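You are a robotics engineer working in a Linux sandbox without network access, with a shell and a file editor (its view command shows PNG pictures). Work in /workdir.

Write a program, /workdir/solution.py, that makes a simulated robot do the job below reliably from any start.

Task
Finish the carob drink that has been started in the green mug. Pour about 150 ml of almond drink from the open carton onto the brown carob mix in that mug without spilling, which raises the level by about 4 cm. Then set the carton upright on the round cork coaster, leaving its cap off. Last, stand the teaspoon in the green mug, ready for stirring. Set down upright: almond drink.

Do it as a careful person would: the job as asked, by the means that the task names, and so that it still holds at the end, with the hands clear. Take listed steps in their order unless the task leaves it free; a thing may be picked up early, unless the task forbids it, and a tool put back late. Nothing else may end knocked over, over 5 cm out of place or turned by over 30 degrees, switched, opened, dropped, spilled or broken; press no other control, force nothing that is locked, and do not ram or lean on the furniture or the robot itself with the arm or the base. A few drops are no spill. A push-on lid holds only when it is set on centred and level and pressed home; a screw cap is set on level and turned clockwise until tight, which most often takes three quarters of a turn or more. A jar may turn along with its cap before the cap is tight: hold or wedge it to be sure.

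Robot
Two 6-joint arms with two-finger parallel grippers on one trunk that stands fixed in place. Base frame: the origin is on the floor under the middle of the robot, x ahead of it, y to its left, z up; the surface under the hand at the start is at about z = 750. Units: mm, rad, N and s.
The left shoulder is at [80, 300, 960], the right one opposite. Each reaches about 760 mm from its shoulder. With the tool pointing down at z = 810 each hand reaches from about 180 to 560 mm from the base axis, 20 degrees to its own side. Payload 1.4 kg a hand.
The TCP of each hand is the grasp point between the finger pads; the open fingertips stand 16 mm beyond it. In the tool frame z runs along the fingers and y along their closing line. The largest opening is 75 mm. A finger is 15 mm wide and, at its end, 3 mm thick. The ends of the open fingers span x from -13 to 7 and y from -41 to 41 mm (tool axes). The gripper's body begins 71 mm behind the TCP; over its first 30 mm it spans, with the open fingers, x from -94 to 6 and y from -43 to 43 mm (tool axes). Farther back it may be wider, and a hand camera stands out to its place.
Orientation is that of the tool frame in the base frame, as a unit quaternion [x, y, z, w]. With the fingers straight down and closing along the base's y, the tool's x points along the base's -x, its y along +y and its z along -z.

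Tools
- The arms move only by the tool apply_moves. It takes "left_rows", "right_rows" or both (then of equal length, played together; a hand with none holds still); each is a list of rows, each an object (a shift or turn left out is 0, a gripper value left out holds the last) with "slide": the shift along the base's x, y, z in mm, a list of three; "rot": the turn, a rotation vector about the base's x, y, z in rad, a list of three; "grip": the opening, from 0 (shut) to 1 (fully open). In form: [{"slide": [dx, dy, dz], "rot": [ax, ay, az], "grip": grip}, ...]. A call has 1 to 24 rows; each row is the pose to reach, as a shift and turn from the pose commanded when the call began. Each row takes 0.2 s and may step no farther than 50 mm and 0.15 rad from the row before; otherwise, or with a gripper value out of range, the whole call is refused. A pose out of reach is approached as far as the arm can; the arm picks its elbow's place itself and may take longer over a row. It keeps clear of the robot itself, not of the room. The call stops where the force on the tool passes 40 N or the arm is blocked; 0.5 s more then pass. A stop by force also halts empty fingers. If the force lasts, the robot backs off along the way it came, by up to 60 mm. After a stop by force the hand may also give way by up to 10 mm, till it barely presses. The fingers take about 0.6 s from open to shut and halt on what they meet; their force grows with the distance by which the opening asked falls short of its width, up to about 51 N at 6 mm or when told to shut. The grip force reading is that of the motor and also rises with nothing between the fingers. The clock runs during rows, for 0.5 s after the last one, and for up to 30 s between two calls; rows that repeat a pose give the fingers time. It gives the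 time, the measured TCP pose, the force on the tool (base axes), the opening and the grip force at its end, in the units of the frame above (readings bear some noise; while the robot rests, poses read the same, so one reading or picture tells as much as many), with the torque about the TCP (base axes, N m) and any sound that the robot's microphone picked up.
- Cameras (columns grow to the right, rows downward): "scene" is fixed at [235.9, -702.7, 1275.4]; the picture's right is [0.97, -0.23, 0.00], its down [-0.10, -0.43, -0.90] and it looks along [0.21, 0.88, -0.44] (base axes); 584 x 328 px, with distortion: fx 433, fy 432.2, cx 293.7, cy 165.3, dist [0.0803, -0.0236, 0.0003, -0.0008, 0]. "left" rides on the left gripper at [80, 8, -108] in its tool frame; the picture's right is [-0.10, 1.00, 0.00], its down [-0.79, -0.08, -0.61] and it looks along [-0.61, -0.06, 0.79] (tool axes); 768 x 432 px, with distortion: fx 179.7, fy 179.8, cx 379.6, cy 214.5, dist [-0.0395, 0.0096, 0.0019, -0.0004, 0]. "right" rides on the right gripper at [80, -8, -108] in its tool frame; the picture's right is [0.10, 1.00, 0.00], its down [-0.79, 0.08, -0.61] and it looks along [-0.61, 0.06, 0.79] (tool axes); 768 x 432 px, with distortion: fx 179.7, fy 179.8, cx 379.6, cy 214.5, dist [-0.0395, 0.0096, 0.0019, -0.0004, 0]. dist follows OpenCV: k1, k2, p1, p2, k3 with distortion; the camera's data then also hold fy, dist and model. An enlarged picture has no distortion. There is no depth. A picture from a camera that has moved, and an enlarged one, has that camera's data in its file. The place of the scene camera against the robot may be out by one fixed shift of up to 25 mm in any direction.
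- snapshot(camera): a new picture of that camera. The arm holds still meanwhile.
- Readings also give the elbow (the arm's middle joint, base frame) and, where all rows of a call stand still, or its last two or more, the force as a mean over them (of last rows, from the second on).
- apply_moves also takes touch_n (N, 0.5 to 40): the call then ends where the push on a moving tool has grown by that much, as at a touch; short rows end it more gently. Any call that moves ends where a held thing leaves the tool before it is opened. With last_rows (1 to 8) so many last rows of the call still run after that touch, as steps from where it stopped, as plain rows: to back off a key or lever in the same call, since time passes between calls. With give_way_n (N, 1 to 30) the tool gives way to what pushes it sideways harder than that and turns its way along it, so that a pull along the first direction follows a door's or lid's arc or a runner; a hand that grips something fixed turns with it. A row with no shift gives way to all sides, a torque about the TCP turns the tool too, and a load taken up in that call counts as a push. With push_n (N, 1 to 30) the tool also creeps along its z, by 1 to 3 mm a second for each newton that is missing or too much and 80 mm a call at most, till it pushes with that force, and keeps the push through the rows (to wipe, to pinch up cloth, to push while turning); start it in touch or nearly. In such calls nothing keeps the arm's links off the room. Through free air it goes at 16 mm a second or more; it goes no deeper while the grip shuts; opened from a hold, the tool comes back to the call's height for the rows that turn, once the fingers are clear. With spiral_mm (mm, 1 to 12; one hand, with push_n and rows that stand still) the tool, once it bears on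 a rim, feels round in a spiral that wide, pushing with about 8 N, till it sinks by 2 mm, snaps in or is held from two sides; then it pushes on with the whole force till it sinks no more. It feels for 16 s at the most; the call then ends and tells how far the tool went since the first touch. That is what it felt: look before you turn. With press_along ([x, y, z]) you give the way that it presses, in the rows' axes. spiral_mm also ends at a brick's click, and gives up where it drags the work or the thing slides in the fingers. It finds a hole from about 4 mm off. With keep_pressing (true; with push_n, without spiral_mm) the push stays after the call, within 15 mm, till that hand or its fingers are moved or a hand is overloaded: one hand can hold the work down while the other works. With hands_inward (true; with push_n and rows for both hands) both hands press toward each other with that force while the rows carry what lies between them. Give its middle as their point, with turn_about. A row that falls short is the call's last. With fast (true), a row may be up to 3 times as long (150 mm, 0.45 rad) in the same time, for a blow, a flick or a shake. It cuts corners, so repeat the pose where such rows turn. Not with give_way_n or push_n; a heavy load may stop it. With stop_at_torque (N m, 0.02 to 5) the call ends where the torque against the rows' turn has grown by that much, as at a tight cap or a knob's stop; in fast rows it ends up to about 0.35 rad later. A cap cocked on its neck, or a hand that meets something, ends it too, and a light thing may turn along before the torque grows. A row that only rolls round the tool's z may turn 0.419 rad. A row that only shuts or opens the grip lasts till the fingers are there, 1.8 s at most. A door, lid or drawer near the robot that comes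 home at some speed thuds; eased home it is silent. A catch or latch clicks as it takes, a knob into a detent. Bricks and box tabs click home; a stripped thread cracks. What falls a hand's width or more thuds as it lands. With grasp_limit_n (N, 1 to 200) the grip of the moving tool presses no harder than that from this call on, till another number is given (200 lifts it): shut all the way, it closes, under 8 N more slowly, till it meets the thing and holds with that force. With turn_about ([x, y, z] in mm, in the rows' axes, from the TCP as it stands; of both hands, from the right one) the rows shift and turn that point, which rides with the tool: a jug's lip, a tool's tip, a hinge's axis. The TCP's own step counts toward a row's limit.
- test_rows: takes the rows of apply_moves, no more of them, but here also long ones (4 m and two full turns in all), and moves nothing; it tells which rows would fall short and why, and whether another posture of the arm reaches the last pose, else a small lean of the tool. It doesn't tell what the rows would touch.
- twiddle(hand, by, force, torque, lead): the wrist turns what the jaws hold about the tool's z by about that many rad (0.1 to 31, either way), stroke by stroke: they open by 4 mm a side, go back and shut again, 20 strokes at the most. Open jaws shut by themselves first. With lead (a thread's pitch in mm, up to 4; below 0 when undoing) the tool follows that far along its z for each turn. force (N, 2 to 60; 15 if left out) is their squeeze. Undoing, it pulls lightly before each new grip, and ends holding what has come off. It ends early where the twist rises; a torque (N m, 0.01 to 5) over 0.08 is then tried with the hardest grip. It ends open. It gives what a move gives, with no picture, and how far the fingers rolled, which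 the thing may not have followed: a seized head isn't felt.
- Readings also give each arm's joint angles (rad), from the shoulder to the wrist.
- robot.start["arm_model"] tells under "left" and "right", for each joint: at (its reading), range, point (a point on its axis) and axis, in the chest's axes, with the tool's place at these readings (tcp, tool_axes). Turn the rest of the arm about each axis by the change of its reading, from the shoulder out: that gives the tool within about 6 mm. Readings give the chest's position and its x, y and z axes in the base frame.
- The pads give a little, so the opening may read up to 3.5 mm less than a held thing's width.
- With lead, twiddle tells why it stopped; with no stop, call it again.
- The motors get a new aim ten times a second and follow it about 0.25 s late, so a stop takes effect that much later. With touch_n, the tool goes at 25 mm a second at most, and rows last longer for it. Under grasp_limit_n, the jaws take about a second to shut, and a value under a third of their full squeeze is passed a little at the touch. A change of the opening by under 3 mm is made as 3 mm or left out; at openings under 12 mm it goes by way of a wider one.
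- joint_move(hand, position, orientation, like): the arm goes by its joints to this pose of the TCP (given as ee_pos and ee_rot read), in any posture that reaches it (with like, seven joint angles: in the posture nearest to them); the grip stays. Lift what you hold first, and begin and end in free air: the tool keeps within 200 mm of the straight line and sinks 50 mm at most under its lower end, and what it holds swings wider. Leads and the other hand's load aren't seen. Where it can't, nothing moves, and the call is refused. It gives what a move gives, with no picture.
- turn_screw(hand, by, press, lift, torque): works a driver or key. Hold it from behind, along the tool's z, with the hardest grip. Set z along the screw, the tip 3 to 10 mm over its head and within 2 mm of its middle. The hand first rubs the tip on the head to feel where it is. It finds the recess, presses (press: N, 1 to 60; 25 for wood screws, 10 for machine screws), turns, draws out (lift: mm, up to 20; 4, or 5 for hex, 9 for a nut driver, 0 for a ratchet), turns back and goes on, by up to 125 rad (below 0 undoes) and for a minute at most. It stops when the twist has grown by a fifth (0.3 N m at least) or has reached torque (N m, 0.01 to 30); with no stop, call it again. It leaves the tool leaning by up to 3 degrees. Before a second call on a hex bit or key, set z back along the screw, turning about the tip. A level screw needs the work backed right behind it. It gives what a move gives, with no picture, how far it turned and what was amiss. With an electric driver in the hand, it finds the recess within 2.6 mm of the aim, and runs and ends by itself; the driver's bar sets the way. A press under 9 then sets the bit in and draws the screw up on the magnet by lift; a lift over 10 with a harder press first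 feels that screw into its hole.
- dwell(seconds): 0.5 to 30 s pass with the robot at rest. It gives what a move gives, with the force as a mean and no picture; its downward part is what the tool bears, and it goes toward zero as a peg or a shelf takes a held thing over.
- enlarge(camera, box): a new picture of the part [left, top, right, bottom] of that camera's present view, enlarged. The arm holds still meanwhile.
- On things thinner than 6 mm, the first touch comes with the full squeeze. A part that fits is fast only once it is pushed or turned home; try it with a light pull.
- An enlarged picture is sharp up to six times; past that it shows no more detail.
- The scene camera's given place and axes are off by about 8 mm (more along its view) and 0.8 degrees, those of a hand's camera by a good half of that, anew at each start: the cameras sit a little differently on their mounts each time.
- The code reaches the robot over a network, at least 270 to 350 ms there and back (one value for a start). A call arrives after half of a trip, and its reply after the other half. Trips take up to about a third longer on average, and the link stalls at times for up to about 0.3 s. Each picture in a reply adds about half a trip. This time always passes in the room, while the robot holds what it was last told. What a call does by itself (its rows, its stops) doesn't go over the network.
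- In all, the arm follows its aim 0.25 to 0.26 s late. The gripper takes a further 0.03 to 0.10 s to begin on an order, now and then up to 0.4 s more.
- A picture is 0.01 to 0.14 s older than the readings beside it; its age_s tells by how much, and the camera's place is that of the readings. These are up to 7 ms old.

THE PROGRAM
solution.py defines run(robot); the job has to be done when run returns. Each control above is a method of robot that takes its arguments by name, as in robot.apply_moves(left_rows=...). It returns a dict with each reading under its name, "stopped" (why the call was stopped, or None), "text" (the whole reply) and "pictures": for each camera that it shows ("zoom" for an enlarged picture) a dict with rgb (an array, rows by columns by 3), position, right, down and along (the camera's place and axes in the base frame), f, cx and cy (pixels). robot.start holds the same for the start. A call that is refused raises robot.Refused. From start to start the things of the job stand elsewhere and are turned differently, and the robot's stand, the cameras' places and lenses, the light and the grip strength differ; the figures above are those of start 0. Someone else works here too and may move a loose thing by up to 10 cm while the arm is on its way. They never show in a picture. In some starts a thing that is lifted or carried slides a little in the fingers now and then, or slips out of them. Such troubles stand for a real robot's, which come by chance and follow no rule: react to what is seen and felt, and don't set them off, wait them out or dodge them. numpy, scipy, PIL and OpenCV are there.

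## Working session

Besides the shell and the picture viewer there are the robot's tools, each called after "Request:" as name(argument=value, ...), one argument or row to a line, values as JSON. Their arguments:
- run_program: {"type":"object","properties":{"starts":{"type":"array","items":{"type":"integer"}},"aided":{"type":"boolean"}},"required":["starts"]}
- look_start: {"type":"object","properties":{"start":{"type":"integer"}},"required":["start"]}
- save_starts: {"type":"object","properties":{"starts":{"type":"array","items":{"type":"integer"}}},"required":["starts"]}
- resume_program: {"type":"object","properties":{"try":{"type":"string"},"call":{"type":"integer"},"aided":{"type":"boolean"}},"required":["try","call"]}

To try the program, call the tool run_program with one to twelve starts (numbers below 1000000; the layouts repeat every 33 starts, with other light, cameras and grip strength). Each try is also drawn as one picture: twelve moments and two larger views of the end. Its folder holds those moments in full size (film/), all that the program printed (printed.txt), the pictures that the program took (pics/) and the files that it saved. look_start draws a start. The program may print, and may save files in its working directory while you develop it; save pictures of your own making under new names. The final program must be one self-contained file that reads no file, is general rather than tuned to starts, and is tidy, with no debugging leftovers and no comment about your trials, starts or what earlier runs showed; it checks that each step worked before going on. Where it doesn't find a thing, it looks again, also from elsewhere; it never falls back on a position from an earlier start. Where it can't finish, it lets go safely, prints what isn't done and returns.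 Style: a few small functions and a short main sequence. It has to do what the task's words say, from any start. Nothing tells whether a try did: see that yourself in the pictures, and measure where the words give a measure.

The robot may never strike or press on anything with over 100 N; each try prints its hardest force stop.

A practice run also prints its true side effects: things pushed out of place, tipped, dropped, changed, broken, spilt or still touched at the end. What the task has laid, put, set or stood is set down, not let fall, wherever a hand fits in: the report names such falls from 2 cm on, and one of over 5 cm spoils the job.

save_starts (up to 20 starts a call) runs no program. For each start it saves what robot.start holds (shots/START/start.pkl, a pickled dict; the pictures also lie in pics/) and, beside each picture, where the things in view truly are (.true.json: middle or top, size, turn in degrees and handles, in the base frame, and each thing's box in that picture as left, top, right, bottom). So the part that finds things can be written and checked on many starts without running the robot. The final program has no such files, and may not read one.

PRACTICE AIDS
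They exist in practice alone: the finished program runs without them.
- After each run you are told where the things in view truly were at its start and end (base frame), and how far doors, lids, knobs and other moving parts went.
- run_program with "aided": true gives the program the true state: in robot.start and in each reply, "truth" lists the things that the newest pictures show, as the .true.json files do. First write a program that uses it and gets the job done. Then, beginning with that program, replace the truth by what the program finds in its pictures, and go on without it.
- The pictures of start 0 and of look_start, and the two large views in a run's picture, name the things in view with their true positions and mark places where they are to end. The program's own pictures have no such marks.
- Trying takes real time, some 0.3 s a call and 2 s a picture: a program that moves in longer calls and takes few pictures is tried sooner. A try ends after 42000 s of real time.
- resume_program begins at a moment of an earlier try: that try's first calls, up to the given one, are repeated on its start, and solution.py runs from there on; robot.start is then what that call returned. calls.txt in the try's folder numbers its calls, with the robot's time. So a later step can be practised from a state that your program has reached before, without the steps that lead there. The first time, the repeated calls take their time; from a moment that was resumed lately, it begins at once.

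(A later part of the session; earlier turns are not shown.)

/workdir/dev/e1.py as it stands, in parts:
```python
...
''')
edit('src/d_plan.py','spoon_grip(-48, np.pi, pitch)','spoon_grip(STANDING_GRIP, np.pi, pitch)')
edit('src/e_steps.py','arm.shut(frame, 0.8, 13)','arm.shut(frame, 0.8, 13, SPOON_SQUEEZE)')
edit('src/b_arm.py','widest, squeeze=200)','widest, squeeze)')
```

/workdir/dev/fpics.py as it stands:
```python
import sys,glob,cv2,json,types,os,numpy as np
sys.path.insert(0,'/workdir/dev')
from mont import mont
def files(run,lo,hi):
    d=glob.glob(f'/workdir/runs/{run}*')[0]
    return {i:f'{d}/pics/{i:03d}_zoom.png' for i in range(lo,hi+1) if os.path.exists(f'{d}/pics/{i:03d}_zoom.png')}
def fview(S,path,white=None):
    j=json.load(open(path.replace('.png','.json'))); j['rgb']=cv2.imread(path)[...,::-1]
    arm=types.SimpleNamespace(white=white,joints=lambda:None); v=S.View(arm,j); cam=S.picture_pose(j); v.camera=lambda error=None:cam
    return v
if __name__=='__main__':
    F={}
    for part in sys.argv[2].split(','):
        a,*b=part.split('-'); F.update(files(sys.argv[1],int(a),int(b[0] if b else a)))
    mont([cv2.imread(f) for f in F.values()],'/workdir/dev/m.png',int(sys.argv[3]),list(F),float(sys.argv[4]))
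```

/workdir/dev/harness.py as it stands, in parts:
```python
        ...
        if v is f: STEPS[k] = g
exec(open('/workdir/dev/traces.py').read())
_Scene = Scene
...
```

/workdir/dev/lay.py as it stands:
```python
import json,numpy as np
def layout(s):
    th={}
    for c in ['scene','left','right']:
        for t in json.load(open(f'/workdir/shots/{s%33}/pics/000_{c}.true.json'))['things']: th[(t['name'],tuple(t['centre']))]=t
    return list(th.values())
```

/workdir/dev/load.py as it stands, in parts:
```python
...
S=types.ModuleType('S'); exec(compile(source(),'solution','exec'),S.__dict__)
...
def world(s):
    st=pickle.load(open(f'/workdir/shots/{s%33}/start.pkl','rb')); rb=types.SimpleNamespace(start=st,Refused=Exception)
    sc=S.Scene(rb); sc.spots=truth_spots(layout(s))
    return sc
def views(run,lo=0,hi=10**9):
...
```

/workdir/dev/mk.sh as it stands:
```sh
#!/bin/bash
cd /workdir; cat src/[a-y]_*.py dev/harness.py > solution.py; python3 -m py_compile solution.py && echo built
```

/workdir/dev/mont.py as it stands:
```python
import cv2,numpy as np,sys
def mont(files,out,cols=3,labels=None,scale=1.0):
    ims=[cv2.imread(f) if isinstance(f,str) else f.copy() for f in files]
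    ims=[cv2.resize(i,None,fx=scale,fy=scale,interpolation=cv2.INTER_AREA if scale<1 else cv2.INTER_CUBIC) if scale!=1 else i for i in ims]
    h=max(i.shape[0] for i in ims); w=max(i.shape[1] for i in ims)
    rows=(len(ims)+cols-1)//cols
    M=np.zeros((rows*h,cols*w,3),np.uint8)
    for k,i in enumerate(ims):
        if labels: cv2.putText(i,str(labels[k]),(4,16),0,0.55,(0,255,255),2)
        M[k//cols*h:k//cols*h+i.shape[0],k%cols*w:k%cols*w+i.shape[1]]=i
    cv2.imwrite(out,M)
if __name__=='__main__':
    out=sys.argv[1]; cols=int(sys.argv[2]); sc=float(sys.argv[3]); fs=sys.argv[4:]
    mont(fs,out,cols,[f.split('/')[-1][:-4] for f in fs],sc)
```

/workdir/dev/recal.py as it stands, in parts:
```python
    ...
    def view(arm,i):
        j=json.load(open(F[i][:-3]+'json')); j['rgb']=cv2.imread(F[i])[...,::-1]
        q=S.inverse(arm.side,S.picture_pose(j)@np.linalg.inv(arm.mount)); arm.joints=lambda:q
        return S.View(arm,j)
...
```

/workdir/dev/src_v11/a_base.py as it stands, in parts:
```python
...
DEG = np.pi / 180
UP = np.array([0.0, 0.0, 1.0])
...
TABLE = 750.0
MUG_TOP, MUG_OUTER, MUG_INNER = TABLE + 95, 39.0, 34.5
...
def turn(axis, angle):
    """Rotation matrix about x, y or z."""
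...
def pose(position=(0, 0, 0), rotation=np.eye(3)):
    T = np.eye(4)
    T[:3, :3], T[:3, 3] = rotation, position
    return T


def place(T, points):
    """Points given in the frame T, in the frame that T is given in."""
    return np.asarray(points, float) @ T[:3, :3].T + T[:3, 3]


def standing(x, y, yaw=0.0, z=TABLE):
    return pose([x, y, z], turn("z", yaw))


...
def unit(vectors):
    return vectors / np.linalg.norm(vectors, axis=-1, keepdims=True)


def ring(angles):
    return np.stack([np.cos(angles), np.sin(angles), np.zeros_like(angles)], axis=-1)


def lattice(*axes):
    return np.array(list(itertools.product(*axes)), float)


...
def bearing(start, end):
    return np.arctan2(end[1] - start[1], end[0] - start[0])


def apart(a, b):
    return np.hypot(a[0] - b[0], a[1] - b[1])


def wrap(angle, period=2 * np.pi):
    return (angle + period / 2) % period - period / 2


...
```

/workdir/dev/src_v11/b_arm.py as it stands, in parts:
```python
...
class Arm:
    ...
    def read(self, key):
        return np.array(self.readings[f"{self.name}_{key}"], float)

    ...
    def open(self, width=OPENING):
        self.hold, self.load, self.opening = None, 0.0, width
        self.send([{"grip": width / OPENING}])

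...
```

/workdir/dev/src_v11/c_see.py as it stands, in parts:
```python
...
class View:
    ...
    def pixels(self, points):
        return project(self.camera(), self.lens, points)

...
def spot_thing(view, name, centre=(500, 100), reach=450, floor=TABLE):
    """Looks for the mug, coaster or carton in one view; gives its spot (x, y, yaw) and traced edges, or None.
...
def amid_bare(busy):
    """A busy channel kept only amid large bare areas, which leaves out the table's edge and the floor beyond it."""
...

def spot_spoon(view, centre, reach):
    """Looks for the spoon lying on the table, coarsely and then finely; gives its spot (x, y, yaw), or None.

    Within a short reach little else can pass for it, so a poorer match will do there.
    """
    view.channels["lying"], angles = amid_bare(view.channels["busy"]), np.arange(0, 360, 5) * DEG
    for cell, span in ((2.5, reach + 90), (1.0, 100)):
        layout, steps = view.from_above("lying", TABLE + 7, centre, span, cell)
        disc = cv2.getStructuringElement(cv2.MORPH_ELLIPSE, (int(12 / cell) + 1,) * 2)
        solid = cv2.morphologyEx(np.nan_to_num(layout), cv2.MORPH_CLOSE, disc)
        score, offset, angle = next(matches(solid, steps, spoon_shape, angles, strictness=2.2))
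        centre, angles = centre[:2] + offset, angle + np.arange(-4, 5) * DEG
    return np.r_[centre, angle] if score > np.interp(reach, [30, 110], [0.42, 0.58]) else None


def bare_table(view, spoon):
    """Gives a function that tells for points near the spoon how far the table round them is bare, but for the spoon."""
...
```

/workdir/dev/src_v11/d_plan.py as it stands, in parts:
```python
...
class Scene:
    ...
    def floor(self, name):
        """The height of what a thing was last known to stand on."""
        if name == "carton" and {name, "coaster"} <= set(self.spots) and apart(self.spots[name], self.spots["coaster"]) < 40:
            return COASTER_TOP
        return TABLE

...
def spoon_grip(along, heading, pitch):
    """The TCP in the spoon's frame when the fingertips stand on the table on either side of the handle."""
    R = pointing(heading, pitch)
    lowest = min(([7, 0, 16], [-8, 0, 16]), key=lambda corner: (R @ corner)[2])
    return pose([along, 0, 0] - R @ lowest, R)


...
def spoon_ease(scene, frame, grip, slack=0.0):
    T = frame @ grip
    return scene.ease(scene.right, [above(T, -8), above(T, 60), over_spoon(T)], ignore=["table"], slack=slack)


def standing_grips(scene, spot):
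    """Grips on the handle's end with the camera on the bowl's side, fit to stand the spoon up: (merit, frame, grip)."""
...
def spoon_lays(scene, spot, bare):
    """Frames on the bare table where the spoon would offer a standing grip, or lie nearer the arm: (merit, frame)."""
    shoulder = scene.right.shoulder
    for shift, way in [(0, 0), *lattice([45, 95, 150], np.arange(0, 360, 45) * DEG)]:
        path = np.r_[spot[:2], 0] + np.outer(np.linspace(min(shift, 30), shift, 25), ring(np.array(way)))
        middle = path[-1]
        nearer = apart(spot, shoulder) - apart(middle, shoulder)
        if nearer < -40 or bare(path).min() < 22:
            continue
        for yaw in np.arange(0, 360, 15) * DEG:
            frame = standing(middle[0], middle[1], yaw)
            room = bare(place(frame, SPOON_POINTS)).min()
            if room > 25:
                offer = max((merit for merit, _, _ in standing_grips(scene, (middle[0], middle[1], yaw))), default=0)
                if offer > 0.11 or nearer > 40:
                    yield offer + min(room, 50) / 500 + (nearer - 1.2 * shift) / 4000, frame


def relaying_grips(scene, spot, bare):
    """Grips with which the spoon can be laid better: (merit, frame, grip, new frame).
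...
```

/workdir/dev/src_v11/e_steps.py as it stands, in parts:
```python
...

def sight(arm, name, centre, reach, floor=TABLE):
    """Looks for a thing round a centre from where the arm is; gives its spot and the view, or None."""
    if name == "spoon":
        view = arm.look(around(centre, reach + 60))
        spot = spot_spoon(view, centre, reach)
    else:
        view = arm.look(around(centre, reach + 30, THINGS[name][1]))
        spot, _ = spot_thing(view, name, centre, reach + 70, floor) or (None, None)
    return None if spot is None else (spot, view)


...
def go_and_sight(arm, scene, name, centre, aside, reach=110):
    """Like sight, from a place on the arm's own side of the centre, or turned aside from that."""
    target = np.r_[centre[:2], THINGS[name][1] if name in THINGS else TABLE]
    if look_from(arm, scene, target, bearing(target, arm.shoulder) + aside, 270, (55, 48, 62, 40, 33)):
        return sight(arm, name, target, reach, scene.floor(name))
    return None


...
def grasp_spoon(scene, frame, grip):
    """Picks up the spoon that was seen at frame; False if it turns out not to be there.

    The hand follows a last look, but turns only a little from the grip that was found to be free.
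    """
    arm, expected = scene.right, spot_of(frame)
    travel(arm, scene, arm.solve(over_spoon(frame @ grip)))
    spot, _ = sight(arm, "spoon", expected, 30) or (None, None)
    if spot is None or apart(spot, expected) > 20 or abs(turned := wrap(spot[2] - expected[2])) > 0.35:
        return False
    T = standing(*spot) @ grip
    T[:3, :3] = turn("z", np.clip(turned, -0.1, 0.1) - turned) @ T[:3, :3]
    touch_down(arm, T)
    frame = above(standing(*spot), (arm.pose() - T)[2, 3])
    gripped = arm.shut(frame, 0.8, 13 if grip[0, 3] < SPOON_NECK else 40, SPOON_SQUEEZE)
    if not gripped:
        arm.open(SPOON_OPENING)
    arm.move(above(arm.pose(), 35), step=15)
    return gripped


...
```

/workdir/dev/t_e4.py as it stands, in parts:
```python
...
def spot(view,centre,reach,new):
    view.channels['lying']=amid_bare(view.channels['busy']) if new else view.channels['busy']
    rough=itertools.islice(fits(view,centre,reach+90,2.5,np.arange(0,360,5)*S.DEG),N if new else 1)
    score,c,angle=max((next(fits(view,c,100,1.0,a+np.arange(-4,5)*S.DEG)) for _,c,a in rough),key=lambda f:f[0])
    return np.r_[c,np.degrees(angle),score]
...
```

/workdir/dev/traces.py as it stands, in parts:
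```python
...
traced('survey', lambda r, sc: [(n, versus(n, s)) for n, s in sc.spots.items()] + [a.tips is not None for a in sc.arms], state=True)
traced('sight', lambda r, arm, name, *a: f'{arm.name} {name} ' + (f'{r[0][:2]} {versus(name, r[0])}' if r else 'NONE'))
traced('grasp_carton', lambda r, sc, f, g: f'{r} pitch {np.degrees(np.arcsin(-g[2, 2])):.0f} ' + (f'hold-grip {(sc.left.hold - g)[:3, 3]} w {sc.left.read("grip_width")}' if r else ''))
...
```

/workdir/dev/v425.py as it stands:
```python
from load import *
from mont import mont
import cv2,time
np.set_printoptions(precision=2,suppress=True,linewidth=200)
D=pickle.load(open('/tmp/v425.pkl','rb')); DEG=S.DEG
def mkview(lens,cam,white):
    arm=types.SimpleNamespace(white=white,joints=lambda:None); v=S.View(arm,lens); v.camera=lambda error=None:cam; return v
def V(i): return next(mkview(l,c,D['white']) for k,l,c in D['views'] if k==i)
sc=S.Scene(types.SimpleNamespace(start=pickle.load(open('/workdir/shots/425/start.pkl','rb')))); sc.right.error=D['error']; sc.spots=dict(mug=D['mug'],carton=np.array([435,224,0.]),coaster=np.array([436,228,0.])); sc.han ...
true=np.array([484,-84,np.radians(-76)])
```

View /workdir/dev/m.png

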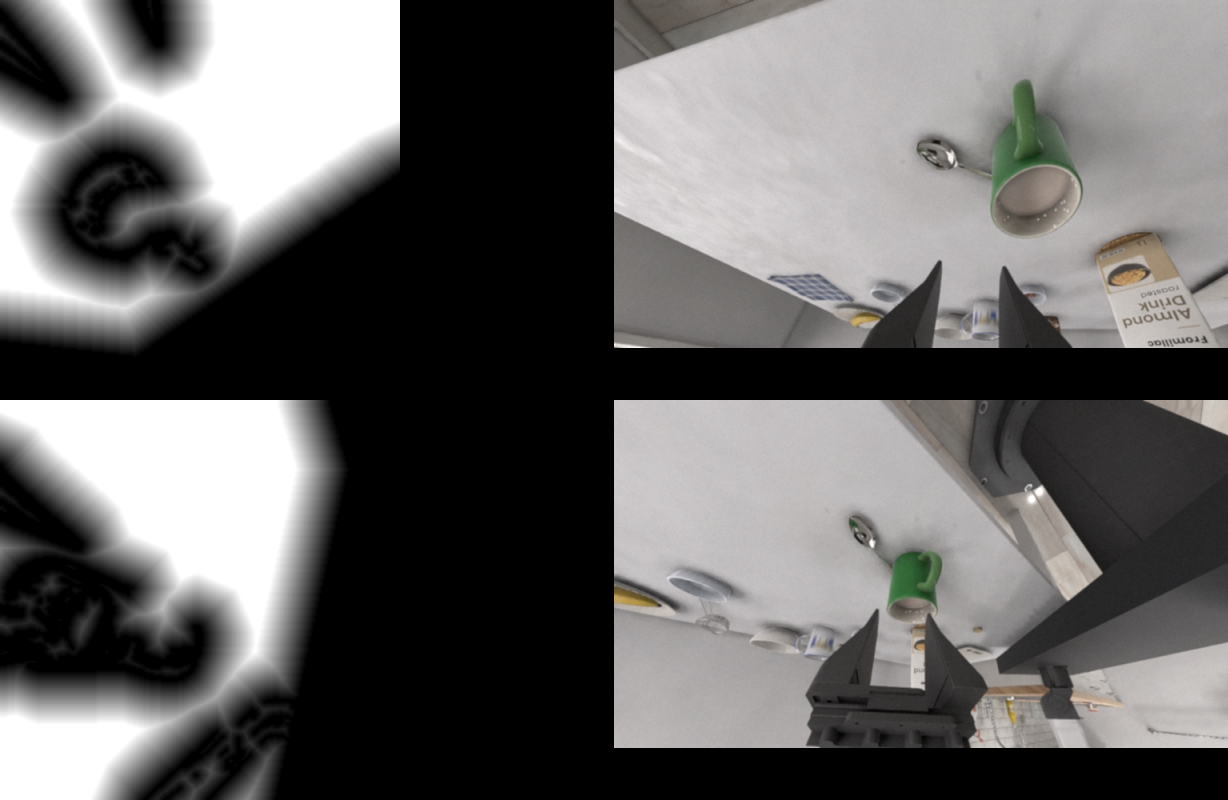

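```bash
cd /workdir; python3 - <<'EOF'
def sub(path,a,b):
    s=open(path).read(); assert s.count(a)==1,(path,a,s.count(a)); open(path,'w').write(s.replace(a,b))
sub('src/c_see.py','''def spot_spoon(view, centre, reach):
    """Looks for the spoon lying on the table, coarsely and then finely; gives its spot (x, y, yaw), or None.

    Within a short reach little else can pass for it, so a poorer match will do there.
    """
    view.channels["lying"], angles = amid_bare(view.channels["busy"]), np.arange(0, 360, 5) * DEG
''','''def without_mug(view, channel, mug):
    """A channel of a view with the mug's body blanked out."""
    rim = np.r_[mug[:2], MUG_TOP] + (MUG_OUTER + 5) * ring(np.arange(0, 360, 15) * DEG)
    outline = cv2.convexHull(np.int32(view.pixels(np.vstack([rim, rim - (MUG_TOP - TABLE) * UP]))))
    return cv2.fillConvexPoly(channel, outline, 0)


def spot_spoon(view, centre, reach, mug):
    """Looks for the spoon lying on the table, coarsely and then finely; gives its spot (x, y, yaw), or None.

    Within a short reach little else can pass for it, so a poorer match will do there.
    """
    view.channels["lying"] = without_mug(view, amid_bare(view.channels["busy"]), mug)
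    angles = np.arange(0, 360, 5) * DEG
''')
sub('src/e_steps.py','def sight(arm, name, centre, reach, floor=TABLE):','def sight(arm, scene, name, centre, reach):')
sub('src/e_steps.py','spot = spot_spoon(view, centre, reach)','spot = spot_spoon(view, centre, reach, scene.spots["mug"])')
sub('src/e_steps.py','spot_thing(view, name, centre, reach + 70, floor)','spot_thing(view, name, centre, reach + 70, scene.floor(name))')
sub('src/e_steps.py','return sight(arm, name, target, reach, scene.floor(name))','return sight(arm, scene, name, target, reach)')
sub('src/e_steps.py','sight(arm, "spoon", expected, 30)','sight(arm, scene, "spoon", expected, 30)')
sub('src/d_plan.py','''    """Frames on the bare table where the spoon would offer a standing grip, or lie nearer the arm: (merit, frame)."""
    shoulder = scene.right.shoulder
''','''    """Frames on the bare table where the spoon would lie better: (merit, frame).

    There it offers a standing grip, or else lies nearer the arm or is no longer close by the mug.
    """
    shoulder, mug = scene.right.shoulder, scene.spots["mug"]
''')
sub('src/d_plan.py','''                if offer > 0.11 or nearer > 40:''','''                if offer > 0.11 or nearer > 40 or apart(spot, mug) < 120 < apart(middle, mug) - 15:''')
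sub('dev/traces.py',"lambda r, arm, name, *a: f'{arm.name} {name} '","lambda r, arm, sc, name, *a: f'{arm.name} {name} '")
EOF
cd dev; cat > t7.py <<'EOF'
from v425 import *
m=S.matches
def mm(*a,**k):
    for r in m(*a,**k): mm.s=r[0]; yield r
S.matches=mm; ims=[]
for i,lens,cam in D['views'][3:48]:
    v=V(i); near=cam[0,3]>410 and cam[1,3]>-110
    r=S.spot_spoon(v,true if near else np.array([490,-200.]),30 if near else 110,D['mug']); n=''
    if r is not None and not near: n=len(list(S.relaying_grips(sc,r,S.bare_table(v,r))))
    print(i,cam[:3,3].round(),'near'*int(near),round(mm.s,2),r is not None and ((r-true)[:2],np.degrees(S.wrap(r[2]-true[2])).round()),n)
    if i in (190,194,207,209,291,295): ims.append(cv2.cvtColor(np.uint8(255*v.channels['lying']),cv2.COLOR_GRAY2BGR))
mont(ims,'m.png',3,None,0.6)
EOF
python3 t7.py
```

```text
190 [ 298. -134. 1074.]  0.62 (array([-3.,  3.]), np.float64(-5.0)) 7
194 [ 331. -244.  965.]  0.64 (array([ 1. , -5.5]), np.float64(-4.0)) 13
196 [ 486. -239.  978.]  0.05 False 
198 [ 175. -264.  968.]  0.47 False 
200 [ 245. -327.  969.]  0.5 False 
202 [ 409. -339.  973.]  0.61 (array([ 2. , -3.5]), np.float64(-1.0)) 11
205 [ 247. -178. 1018.]  0.6 (array([-0.5, -1. ]), np.float64(-8.0)) 18
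207 [ 348. -233.  974.]  0.66 (array([-0.5, -4.5]), np.float64(-5.0)) 13
209 [424. -96. 997.] near 0.64 (array([-0.5, -2.5]), np.float64(-1.0)) 
213 [ 338. -221.  972.]  0.67 (array([-2.5, -1. ]), np.float64(-5.0)) 13
215 [ 356. -232.  969.]  0.69 (array([-0.5, -4.5]), np.float64(-5.0)) 16
217 [423. -98. 999.] near 0.64 (array([-0.5, -2.5]), np.float64(0.0)) 
220 [ 338. -221.  970.]  0.67 (array([-1.5, -2.5]), np.float64(-5.0)) 13
223 [ 357. -231.  970.]  0.67 (array([-0.5, -3.5]), np.float64(-6.0)) 16
225 [424. -98. 996.] near 0.64 (array([-0.5, -2.5]), np.float64(0.0)) 
228 [ 337. -220.  973.]  0.67 (array([-1.5, -2. ]), np.float64(-5.0)) 13
230 [ 355. -232.  968.]  0.68 (array([-1.5, -4.5]), np.float64(-5.0)) 13
233 [424. -99. 999.] near 0.65 (array([-0.5, -2.5]), np.float64(0.0)) 
241 [ 296. -138. 1071.]  0.61 (array([-3.,  3.]), np.float64(-4.0)) 7
244 [ 339. -217.  969.]  0.67 (array([-0.5, -4.5]), np.float64(-5.0)) 13
247 [ 459. -159.  972.]  0.39 False 
249 [ 166. -208.  969.]  0.49 False 
251 [ 209. -271.  968.]  0.48 False 
253 [ 374. -262.  975.]  0.65 (array([ 1., -5.]), np.float64(-1.0)) 18
255 [ 364. -236.  968.]  0.68 (array([-1.5, -2. ]), np.float64(-5.0)) 16
257 [ 417.  -96. 1002.] near 0.63 (array([-0.5, -2.5]), np.float64(-1.0)) 
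261 [ 338. -219.  971.]  0.67 (array([-1.5, -2. ]), np.float64(-5.0)) 13
263 [ 355. -232.  969.]  0.67 (array([-0.5, -4.5]), np.float64(-5.0)) 16
265 [422. -98. 998.] near 0.64 (array([-0.5, -2.5]), np.float64(0.0)) 
268 [ 337. -220.  970.]  0.68 (array([-1.5, -3. ]), np.float64(-5.0)) 13
271 [ 355. -231.  970.]  0.67 (array([-1.5, -4.5]), np.float64(-5.0)) 16
273 [422. -99. 999.] near 0.64 (array([-0.5, -2.5]), np.float64(-1.0)) 
276 [ 338. -220.  969.]  0.67 (array([-1.5, -3.5]), np.float64(-5.0)) 13
278 [ 460. -156.  974.]  0.29 False 
280 [ 168. -206.  967.]  0.48 False 
283 [ 210. -271.  969.]  0.51 False 
285 [ 374. -260.  975.]  0.67 (array([ 1., -5.]), np.float64(-1.0)) 18
287 [ 392. -220.  972.]  0.7 (array([-1.5, -1. ]), np.float64(-4.0)) 17
289 [262. -81. 967.]  0.64 (array([-44., -27.]), np.float64(55.0)) 0
291 [435. -97. 977.] near 0.0 False 
293 [ 400. -255.  968.]  0.69 (array([ 0., -6.]), np.float64(-4.0)) 24
295 [ 368. -155.  992.]  0.64 (array([-1.5,  0.5]), np.float64(-4.0)) 11
303 [ 295. -138. 1071.]  0.62 (array([-3. ,  0.5]), np.float64(-4.0)) 9
306 [ 374. -196.  974.]  0.69 (array([-1.5, -2. ]), np.float64(-4.0)) 13
308 [ 389. -215.  968.]  0.7 (array([-0.5, -3.5]), np.float64(-4.0)) 17
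```

View /workdir/dev/m.png

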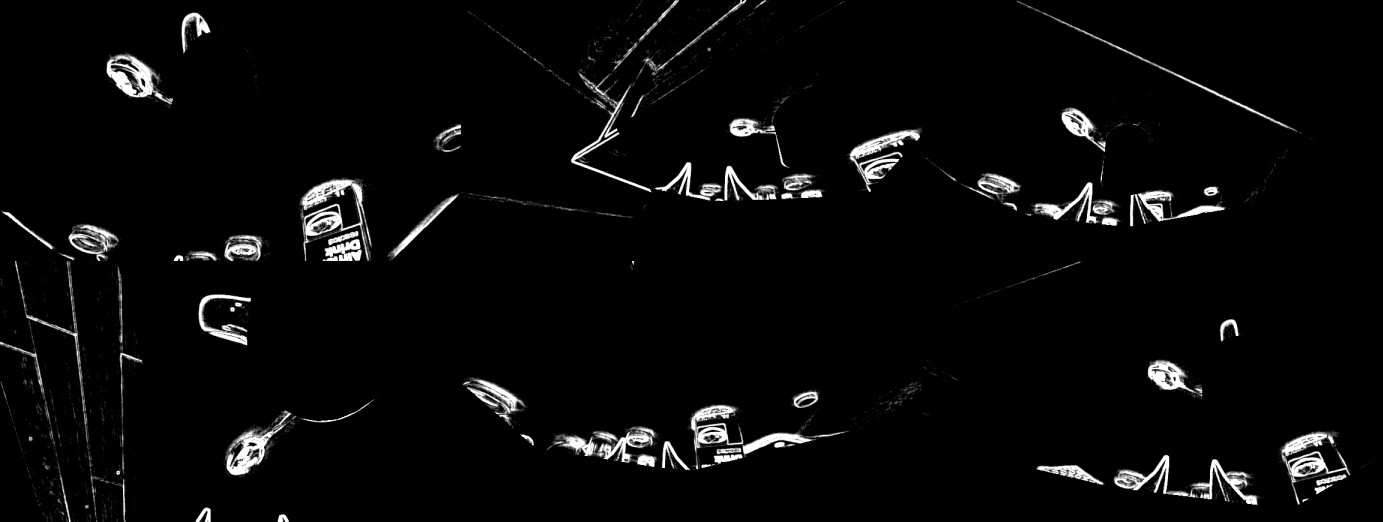

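```bash
cd /workdir; python3 - <<'EOF'
def sub(path,a,b):
    s=open(path).read(); assert s.count(a)==1,(path,a,s.count(a)); open(path,'w').write(s.replace(a,b))
sub('src/c_see.py','''def without_mug(view, channel, mug):
    """A channel of a view with the mug's body blanked out."""
    rim = np.r_[mug[:2], MUG_TOP] + (MUG_OUTER + 5) * ring(np.arange(0, 360, 15) * DEG)
    outline = cv2.convexHull(np.int32(view.pixels(np.vstack([rim, rim - (MUG_TOP - TABLE) * UP]))))
    return cv2.fillConvexPoly(channel, outline, 0)
''','''def beside_mug(view, mug):
    """A mask of the pixels that are clear of the mug: of its body, and of the green that adjoins that."""
    rim, green = np.r_[mug[:2], MUG_TOP] + (MUG_OUTER + 4) * ring(np.arange(0, 360, 15) * DEG), view.channels["green"] > 0.3
    outline = cv2.convexHull(np.int32(view.pixels(np.vstack([rim, rim - (MUG_TOP - TABLE) * UP]))))
    covered = cv2.fillConvexPoly(np.zeros(green.shape, np.uint8), outline, 1)
    labels = cv2.connectedComponents(covered | green)[1]
    return cv2.dilate(np.uint8(np.isin(labels, labels[covered > 0])), np.ones((2 * int(view.grain) + 7,) * 2)) == 0
''')
sub('src/c_see.py','''without_mug(view, amid_bare(view.channels["busy"]), mug)''','''amid_bare(view.channels["busy"]) * beside_mug(view, mug)''')
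EOF
cd dev; python3 t7.py | cut -c1-120 | awk '{printf "%s | ", $0; if (NR%2==0) print ""}'
```

```text
190 [ 298. -134. 1074.]  0.62 (array([-2.5,  2. ]), np.float64(-5.0)) 7 | 194 [ 331. -244.  965.]  0.63 (array([ 2. , -5.5]), np.float64(-4.0)) 15 | 
196 [ 486. -239.  978.]  0.05 False  | 198 [ 175. -264.  968.]  0.39 False  | 
200 [ 245. -327.  969.]  0.49 False  | 202 [ 409. -339.  973.]  0.61 (array([ 2. , -3.5]), np.float64(-1.0)) 11 | 
205 [ 247. -178. 1018.]  0.6 (array([ 0., -1.]), np.float64(-9.0)) 18 | 207 [ 348. -233.  974.]  0.65 (array([-0.5, -3.5]), np.float64(-6.0)) 13 | 
209 [424. -96. 997.] near 0.64 (array([-0.5, -2.5]), np.float64(-1.0))  | 213 [ 338. -221.  972.]  0.65 (array([-2.5, -1. ]), np.float64(-5.0)) 13 | 
215 [ 356. -232.  969.]  0.67 (array([-0.5, -4.5]), np.float64(-5.0)) 16 | 217 [423. -98. 999.] near 0.64 (array([-0.5, -2.5]), np.float64(0.0))  | 
220 [ 338. -221.  970.]  0.66 (array([-1.5, -2. ]), np.float64(-5.0)) 13 | 223 [ 357. -231.  970.]  0.66 (array([ 0. , -3.5]), np.float64(-7.0)) 14 | 
225 [424. -98. 996.] near 0.63 (array([-0.5, -2.5]), np.float64(0.0))  | 228 [ 337. -220.  973.]  0.66 (array([-1.5, -1. ]), np.float64(-5.0)) 13 | 
230 [ 355. -232.  968.]  0.67 (array([-0.5, -4.5]), np.float64(-6.0)) 16 | 233 [424. -99. 999.] near 0.64 (array([-0.5, -2.5]), np.float64(0.0))  | 
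241 [ 296. -138. 1071.]  0.61 (array([-3.5,  3.5]), np.float64(-4.0)) 6 | 244 [ 339. -217.  969.]  0.65 (array([-0.5, -3.5]), np.float64(-5.0)) 13 | 
247 [ 459. -159.  972.]  0.38 False  | 249 [ 166. -208.  969.]  0.49 False  | 
251 [ 209. -271.  968.]  0.47 False  | 253 [ 374. -262.  975.]  0.64 (array([ 2.5, -4.5]), np.float64(-3.0)) 26 | 
255 [ 364. -236.  968.]  0.66 (array([-0.5, -2. ]), np.float64(-6.0)) 17 | 257 [ 417.  -96. 1002.] near 0.62 (array([-0.5, -2.5]), np.float64(-1.0))  | 
261 [ 338. -219.  971.]  0.66 (array([-0.5, -1. ]), np.float64(-7.0)) 13 | 263 [ 355. -232.  969.]  0.66 (array([ 0. , -3.5]), np.float64(-6.0)) 16 | 
265 [422. -98. 998.] near 0.64 (array([-0.5, -2.5]), np.float64(0.0))  | 268 [ 337. -220.  970.]  0.66 (array([-1.5, -2. ]), np.float64(-5.0)) 13 | 
271 [ 355. -231.  970.]  0.65 (array([-0.5, -4.5]), np.float64(-7.0)) 16 | 273 [422. -99. 999.] near 0.63 (array([-0.5, -2.5]), np.float64(-1.0))  | 
276 [ 338. -220.  969.]  0.66 (array([-1.5, -3.5]), np.float64(-5.0)) 13 | 278 [ 460. -156.  974.]  0.29 False  | 
280 [ 168. -206.  967.]  0.48 False  | 283 [ 210. -271.  969.]  0.49 False  | 
285 [ 374. -260.  975.]  0.66 (array([ 1., -5.]), np.float64(-1.0)) 18 | 287 [ 392. -220.  972.]  0.68 (array([-1.5, -1. ]), np.float64(-4.0)) 17 | 
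289 [262. -81. 967.]  0.56 False  | 291 [435. -97. 977.] near 0.0 False  | 
293 [ 400. -255.  968.]  0.68 (array([ 0., -5.]), np.float64(-5.0)) 23 | 295 [ 368. -155.  992.]  0.63 (array([-1.5,  0.5]), np.float64(-4.0)) 11 | 
303 [ 295. -138. 1071.]  0.62 (array([-3. ,  0.5]), np.float64(-4.0)) 9 | 306 [ 374. -196.  974.]  0.68 (array([-0.5, -3. ]), np.float64(-4.0)) 13 | 
308 [ 389. -215.  968.]  0.68 (array([-0.5, -3.5]), np.float64(-4.0)) 17 | 
```

View /workdir/dev/m.png

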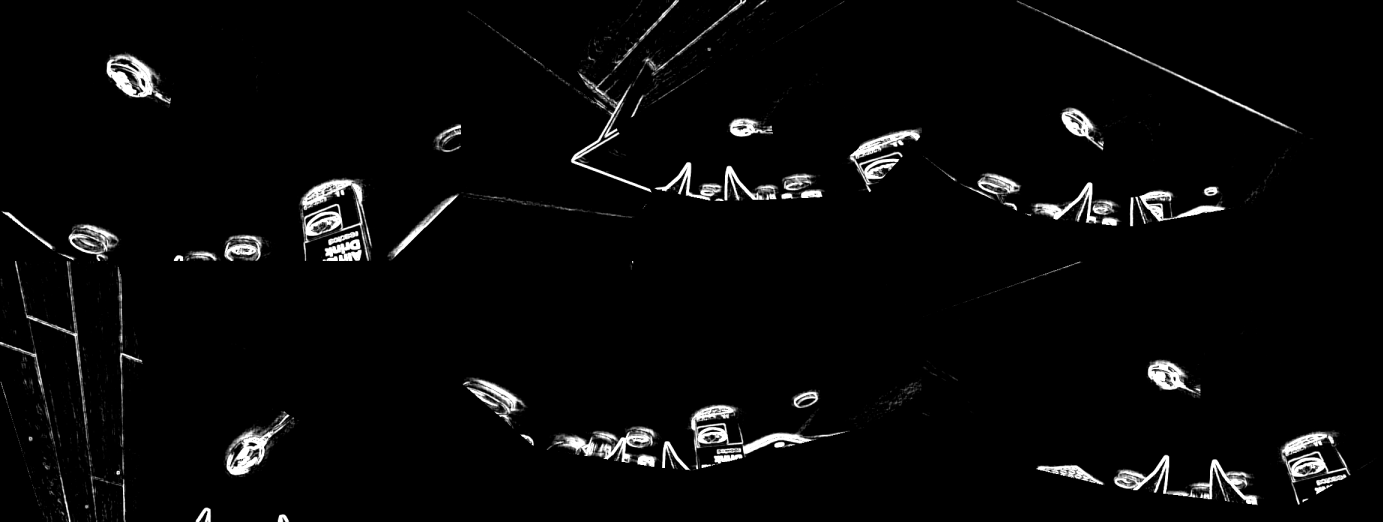

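```bash
cd /workdir/dev; cat > t8.py <<'EOF'
from load import *
import time
np.set_printoptions(precision=0,suppress=True)
rng=np.random.default_rng(1); DEG=S.DEG; res=[]
for trial in range(int(sys.argv[1])):
    s=int(rng.integers(33)); sc=world(s); L=layout(s); mug=sc.spots['mug']; d={t['name']:t for t in L}
    sc.handle=55*S.ring(np.array(np.radians(d['mug']['yaw'])))[:2]; sc.right.opening=46; sc.spots['carton']=sc.spots['coaster'].copy()
    while True:
        r=rng.uniform(40,130); a=S.bearing(mug,sc.right.shoulder)+rng.uniform(-2.0,2.0); spot=np.r_[mug[:2]+r*S.ring(np.array(a))[:2],rng.uniform(-np.pi,np.pi)]
        P=S.place(S.standing(*spot),S.lattice(np.arange(-70,71,5),[0],[0])); w=np.where(np.arange(-70,71,5)>30,14,4)
        if (S.apart(P.T,mug)-w).min()>36 and (S.apart(P.T,sc.spots['coaster'])-w).min()>52: break
    e=np.r_[spot[:2]+155*S.unit(sc.right.shoulder-spot[:2]),970]
    obs=[(t['centre'][0],t['centre'][1],max(t['size'][:2])/2) for t in L if t['name'] not in('teaspoon','mug','almond drink carton')]
    for z in np.linspace(0,95,8):
        k=220/(220-z); obs.append((*(e[:2]+(mug[:2]-e[:2])*k),39*k))
        if z>30: obs.append((*(e[:2]+(mug[:2]+1.15*sc.handle-e[:2])*k),12*k))
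    obs=np.array(obs); steps=np.arange(-250,251,2.); G=S.lattice(steps,steps); W=G+spot[:2]
    free=(np.linalg.norm(W[:,None]-obs[:,:2],axis=2)>obs[:,2]).all(1)&(W[:,0]>230); uv=np.c_[G,0*G[:,0]]@S.turn('z',spot[2])
    free|=(abs(uv[:,0])<86)&(abs(uv[:,1])<30); room=2*S.cv2.distanceTransform(np.uint8(free.reshape(251,251)),S.cv2.DIST_L2,3)
    bare=lambda p:S.map_coordinates(room,(p[:,:2]-spot[:2]+250).T/2,order=0)
    st=len(list(S.standing_grips(sc,spot))); o=[] if st else list(S.relaying_grips(sc,spot,bare)); ok=bool(st or o); res.append(ok)
    if not ok:
        F=S.standing(*spot); g=max(S.spoon_ease(sc,F,S.spoon_grip(al,(h+k)*DEG,p*DEG),10) for al in S.RELAYING_GRIPS for h,p,k in S.lattice([0,180],[48,60,75,90,105,120],[0,-15,15,-30,30,-42,42]))
        print(s,'mug',mug[:2],'r',round(r),'a',round(np.degrees(a-S.bearing(mug,sc.right.shoulder))),'yaw-radial',round(np.degrees(S.wrap(spot[2]-a))),'gap',round((S.apart(P.T,mug)-w).min()-36),'lays',len(list(S.spoon_lays(sc,spot,bare))),'best grip',round(g,2),flush=True)
print(np.mean(res),len(res))
EOF
(python3 t8.py 150 > t8.out 2>&1 &); cd ..; echo "-425 158 survey(scene); print(attempt(robot, scene, stand_spoon))" > dev/resume.txt; sh dev/mk.sh
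```

```text
built
```

Request:
resume_program(
  try="065_start425",
  call=158,
  aided=true,
)

```text
start 425: the program ran to its end; ended at 603 s after 177 calls; force stops 0; side effects: teaspoon was dropped, not set down; picture: runs/067_start425/film.png
truly, at the start (base frame, mm): almond drink carton middle [346.0, 130.0, 851.0], turned 60.0 degrees; mug middle [425.0, -61.0, 797.0], turned -126.0 degrees; coaster middle [436.0, 228.0, 753.0], turned -45.0 degrees; teaspoon middle [495.0, -199.0, 757.0], turned 33.0 degrees; lid middle [462.0, 356.0, 849.0], turned -30.0 degrees; carob jar middle [462.0, 356.0, 801.0], turned -30.0 degrees; lid middle [269.0, 226.0, 755.0], turned -45.0 degrees; kitchen scale tare button middle [270.0, 398.0, 769.0], slid to -0.0 (shut 0.0, open 2.0); kitchen scale middle [286.0, 499.0, 759.0], turned -42.0 degrees; small dish middle [655.0, 217.0, 763.0], turned -45.0 degrees; lid middle [504.0, 617.0, 859.0], turned -37.0 degrees; almonds jar middle [504.0, 617.0, 806.0], turned -37.0 degrees; syrup bottle flip lid middle [741.0, 416.0, 921.0], turned to -0.0 degrees (shut 0.0, open 150.0); syrup bottle middle [741.0, 416.0, 833.0], turned -51.0 degrees; lid middle [819.0, 345.0, 844.0], turned -35.0 degrees; painted mug middle [807.0, 173.0, 801.0], turned -45.0 degrees
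truly, at the end (base frame, mm): almond drink carton middle [435.0, 224.0, 857.0], turned -9.0 degrees; mug middle [416.0, -63.0, 797.0], turned -126.0 degrees; coaster middle [436.0, 228.0, 753.0], turned -45.0 degrees; teaspoon middle [447.0, -43.0, 820.0], turned -166.0 degrees; lid middle [462.0, 356.0, 849.0], turned -30.0 degrees; carob jar middle [462.0, 356.0, 801.0], turned -30.0 degrees; lid middle [504.0, 617.0, 859.0], turned -37.0 degrees; kitchen scale tare button middle [270.0, 398.0, 769.0], slid to -0.0 (shut 0.0, open 2.0); kitchen scale middle [286.0, 499.0, 759.0], turned -42.0 degrees
truly, parts that move: kitchen scale tare button slides from 0 (shut) to 2 (open) mm: -0 at the start, -0 to -0 on the way, -0 at the end; syrup bottle flip lid turns from 0 (shut) to 150 (open) degrees: -0 at the start, -0 to -0 on the way, -0 at the end
stand_spoon: the spoon could not be gripped
True
```

```bash
cd /workdir; cat src/[a-y]_*.py > solution.py; cut -c1-190 runs/067_start425/trace.txt | grep -v "spoon score"; cat dev/t8.out
```

```text
[158] > survey t=272.6
[183] survey [('mug', 'err [ 3. -3.]'), ('carton', 'err [ 8. -1.] -1deg'), True, False]
[183] > stand_spoon t=320.1
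[184] > take_spoon t=331.4
[186] sight right mug [439. -48.] err [ 3. -2.]
[186] handle_offset -125.0
[189] sight right spoon NONE
[191] sight right spoon [487. -89.] err [ 3. -5.] -1deg
[193] sight right spoon [487. -82.] err [3. 2.] -5deg
[195] sight right spoon [ 536. -151.] err [ 52. -67.] -133deg
[195] grasp_spoon False z [   0.    0. -100.] w 45.4
[198] sight right spoon [486. -82.] err [2. 2.] -3deg
[200] sight right spoon [486. -84.] err [2. 0.] -1deg
[202] sight right spoon [ 536. -149.] err [ 52. -65.] -131deg
[202] grasp_spoon False z [   0.    0. -100.] w 45.4
[205] sight right spoon [486. -82.] err [2. 2.] -3deg
[207] sight right spoon [486. -85.] err [ 2. -1.] -4deg
[209] sight right spoon [ 534. -152.] err [ 50. -68.] -134deg
[209] grasp_spoon False z [   0.    0. -100.] w 45.4
[212] sight right spoon [486. -82.] err [2. 2.] -3deg
[214] sight right spoon [486. -84.] err [ 2. -0.] -3deg
[216] sight right spoon [ 534. -150.] err [ 50. -66.] -133deg
[216] grasp_spoon False z [   0.    0. -100.] w 45.4
[217] take_spoon raised the spoon could not be gripped
[217] stand_spoon raised the spoon could not be gripped
[217] > let_go t=398.3
[221] > stand_spoon t=405.6
[222] > take_spoon t=406.8
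[224] sight right mug [439. -48.] err [ 3. -2.]
[224] handle_offset -125.0
[227] sight right spoon [486. -84.] err [ 2. -0.] -1deg
[229] sight right spoon [488. -84.] err [ 4. -0.] -5deg
[231] sight right spoon [480. -86.] err [-4. -2.] 2deg
[238] touch_down off [ 2.  0. -4.]
[240] grasp_spoon True z [-26.   0. -97.] w 4.8
[248] touch_down off [ 1. -0. -5.]
[250] lay_spoon [ 555. -152.]
[252] sight right spoon [ 560. -148.] err [-3.  1.] 3deg
[254] sight right spoon [ 561. -152.] err [-2. -3.] 2deg
[256] sight right spoon [ 560. -149.] err [-3. -0.] 2deg
[263] touch_down off [-1.  0. -5.]
[265] grasp_spoon True z [-50.   0. -87.] w 6.1
[274] touch_down off [ 1.  1. -5.]
[276] lay_spoon [ 516. -152.]
[279] sight right spoon [ 514. -152.] err [-4. -2.] 4deg
[281] sight right spoon [ 515. -151.] err [-3. -1.] 3deg
[283] sight right spoon [ 515. -150.] err [-3. -0.] 3deg
[290] touch_down off [ 1.  1. -5.]
[292] grasp_spoon True z [-26.   0. -97.] w 6.6
[302] touch_down off [ 0. -1. -6.]
[304] lay_spoon [ 515. -196.]
[306] sight right spoon [ 515. -198.] err [-3. -4.] -2deg
[308] sight right spoon [ 516. -197.] err [-2. -3.] -3deg
[310] sight right spoon [ 516. -199.] err [-2. -5.] -1deg
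[317] touch_down off [ 0. -0. -6.]
[319] grasp_spoon True z [ 17.  -0. -98.] w 7.4
[322] sight left mug [425. -51.] err [-2. -3.]
[322] handle_offset -128.0
[328] newcomer 296 [-2. -0. 31.] expect [-8. -2. 29.] tilt 79.7 load 0.0 w 7.4 | true-est own [ 1. -2.  2.] tilt 82
[334] newcomer 324 [ 17.   4. -22.]
Traceback (most recent call last):
  File "/workdir/dev/t8.py", line 13, in <module>
    obs=[(t['centre'][0],t['centre'][1],max(t['size'][:2])/2) for t in L if t['name'] not in('teaspoon','mug','almond drink carton')]
                                            ~^^^^^^^^
KeyError: 'size'
```

View /workdir/runs/067_start425/film.png

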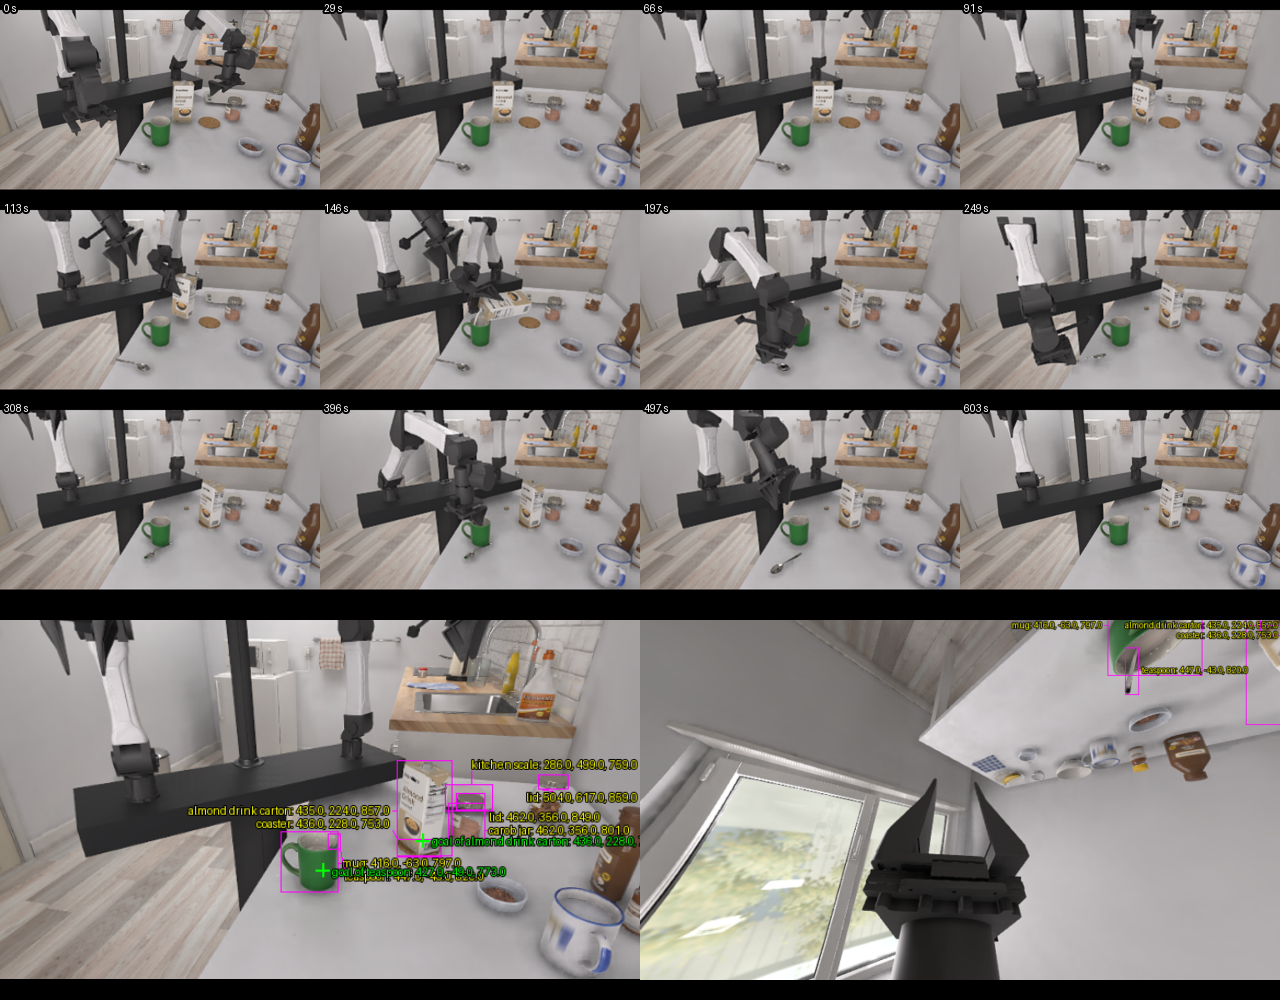

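```bash
cd /workdir; ls runs/065_start425 runs/067_start425; cat runs/065_start425/printed.txt | head -5; sed -n 96,160p runs/065_start425/calls.txt | awk '{printf "%s:%s%s ", $1,$2,($4=="enlarge"?"E":"")}'; echo; cd dev; python3 fpics.py 065_start425 "128-167" 4 0.5; cp m.png m1.png; python3 - <<'EOF'
from load import *
from mont import mont
import cv2
np.set_printoptions(precision=1,suppress=True,linewidth=200)
V,P=views('067_start425',190,252)
for i in range(229,243):
    p=P[i]; a=p.arms['right']; print(i,p.name,a.pose()[:3,3],a.pose()[:3,2],a.read('force'),a.read('grip_width'),p.truth['mug']['centre'],p.truth['teaspoon']['centre'],p.truth['teaspoon']['yaw'])
ims=[]
for i in (195,231):
    v=V[i]; S.spot_spoon(v,np.array([486.,-84]),30,v.p.spots['mug']); ims+=[v.lens['rgb'][...,::-1].copy(),cv2.cvtColor(np.uint8(255*v.channels['lying']),cv2.COLOR_GRAY2BGR)]
mont(ims,'m.png',4,None,0.5)
EOF
```

```text
runs/065_start425:
calls.txt
film
film.png
pics
printed.txt
solution.py

runs/067_start425:
calls.txt
film
film.png
log.pkl
pics
printed.txt
solution.py
states.pkl
trace.txt
stand_spoon: the right hand lost what it held
stand_spoon: the right hand lost what it held
stand_spoon: the spoon could not be gripped
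stand_spoon: no way was found to grip the spoon
stand_spoon: no way was found to grip the spoon
96:165.2 97:165.5E 98:166.1E 99:169.3 100:171.0 101:173.0 102:173.3E 103:176.9 104:179.1 105:179.4E 106:181.9 107:184.9 108:185.2E 109:186.7 110:188.6 111:188.9E 112:191.0 113:191.4E 114:194.6 115:194.8E 116:197.4 117:198.6 118:199.9 119:201.1 120:202.3 121:203.6 122:204.8 123:206.2 124:207.8 125:210.8 126:212.0 127:213.5 128:215.1 129:219.1 130:220.4 131:223.4 132:223.7E 133:224.9 134:226.9 135:227.2E 136:229.6 137:229.9E 138:235.7 139:236.1E 140:238.6 141:239.8 142:241.0 143:242.2 144:243.4 145:244.6 146:245.8 147:247.2 148:248.8 149:250.6 150:254.9 151:255.2E 152:257.8 153:262.3 154:266.4 155:267.6 156:268.8 157:271.4 158:272.6 159:275.7 160:276.1E 
229 enlarge [ 458.8 -106.7  909.9] [ 0.3  0.4 -0.9] [-5.7 -1.2 -0.9] 45.4 [425.0, -61.0, 797.0] [484.0, -84.0, 757.0] -76.0
230 apply_moves [487.4 -86.7 888.4] [-0.   0.3 -1. ] [-10.4  -2.   -1.4] 45.4 [425.0, -61.0, 797.0] [484.0, -84.0, 757.0] -76.0
231 enlarge [487.4 -86.7 888.4] [-0.   0.3 -1. ] [-10.4  -2.   -1.4] 45.4 [425.0, -61.0, 797.0] [484.0, -84.0, 757.0] -76.0
232 apply_moves [484.3 -90.8 783.8] [-0.1  0.3 -1. ] [-7.3 -0.6  1.2] 45.4 [425.0, -61.0, 797.0] [484.0, -84.0, 757.0] -76.0
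233 apply_moves [483.5 -90.8 779.9] [-0.1  0.2 -1. ] [0.8 0.6 2. ] 45.4 [425.0, -61.0, 797.0] [484.0, -84.0, 757.0] -76.0
234 apply_moves [482.  -90.3 776.1] [-0.1  0.2 -1. ] [ 0.  -0.8  2.1] 45.4 [425.0, -61.0, 797.0] [484.0, -84.0, 757.0] -76.0
235 apply_moves [480.2 -90.8 769.3] [-0.1  0.2 -1. ] [-0.4  0.2  1.2] 45.4 [425.0, -61.0, 797.0] [484.0, -84.0, 757.0] -76.0
236 apply_moves [482.9 -90.1 764.9] [-0.1  0.3 -1. ] [-0.3 -0.8  1.9] 45.4 [425.0, -61.0, 797.0] [484.0, -84.0, 757.0] -76.0
237 apply_moves [483.1 -90.5 762.6] [-0.1  0.3 -1. ] [ 1.9 -0.1  4.4] 45.4 [425.0, -61.0, 797.0] [484.0, -84.0, 757.0] -76.0
238 apply_moves [483.2 -90.1 763.2] [-0.1  0.3 -1. ] [-2.5 -0.7  4.4] 45.4 [425.0, -61.0, 797.0] [484.0, -84.0, 757.0] -76.0
239 apply_moves [483.9 -89.2 763.2] [-0.1  0.3 -1. ] [6.2 0.9 3.5] 4.6 [417.0, -63.0, 797.0] [484.0, -84.0, 758.0] -72.0
240 apply_moves [479.9 -92.6 772.6] [-0.1  0.2 -1. ] [ 4.4  1.4 -3. ] 4.8 [416.0, -63.0, 797.0] [481.0, -88.0, 766.0] -72.0
241 apply_moves [ 551.1 -155.5  814.8] [-0.   0.3 -1. ] [-6.6 -0.1 -0.2] 4.8 [416.0, -63.0, 797.0] [552.0, -150.0, 810.0] -86.0
242 apply_moves [ 554.5 -154.1  784.2] [-0.   0.3 -1. ] [-4.4  0.1  0.3] 4.8 [416.0, -63.0, 797.0] [555.0, -149.0, 779.0] -87.0
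```

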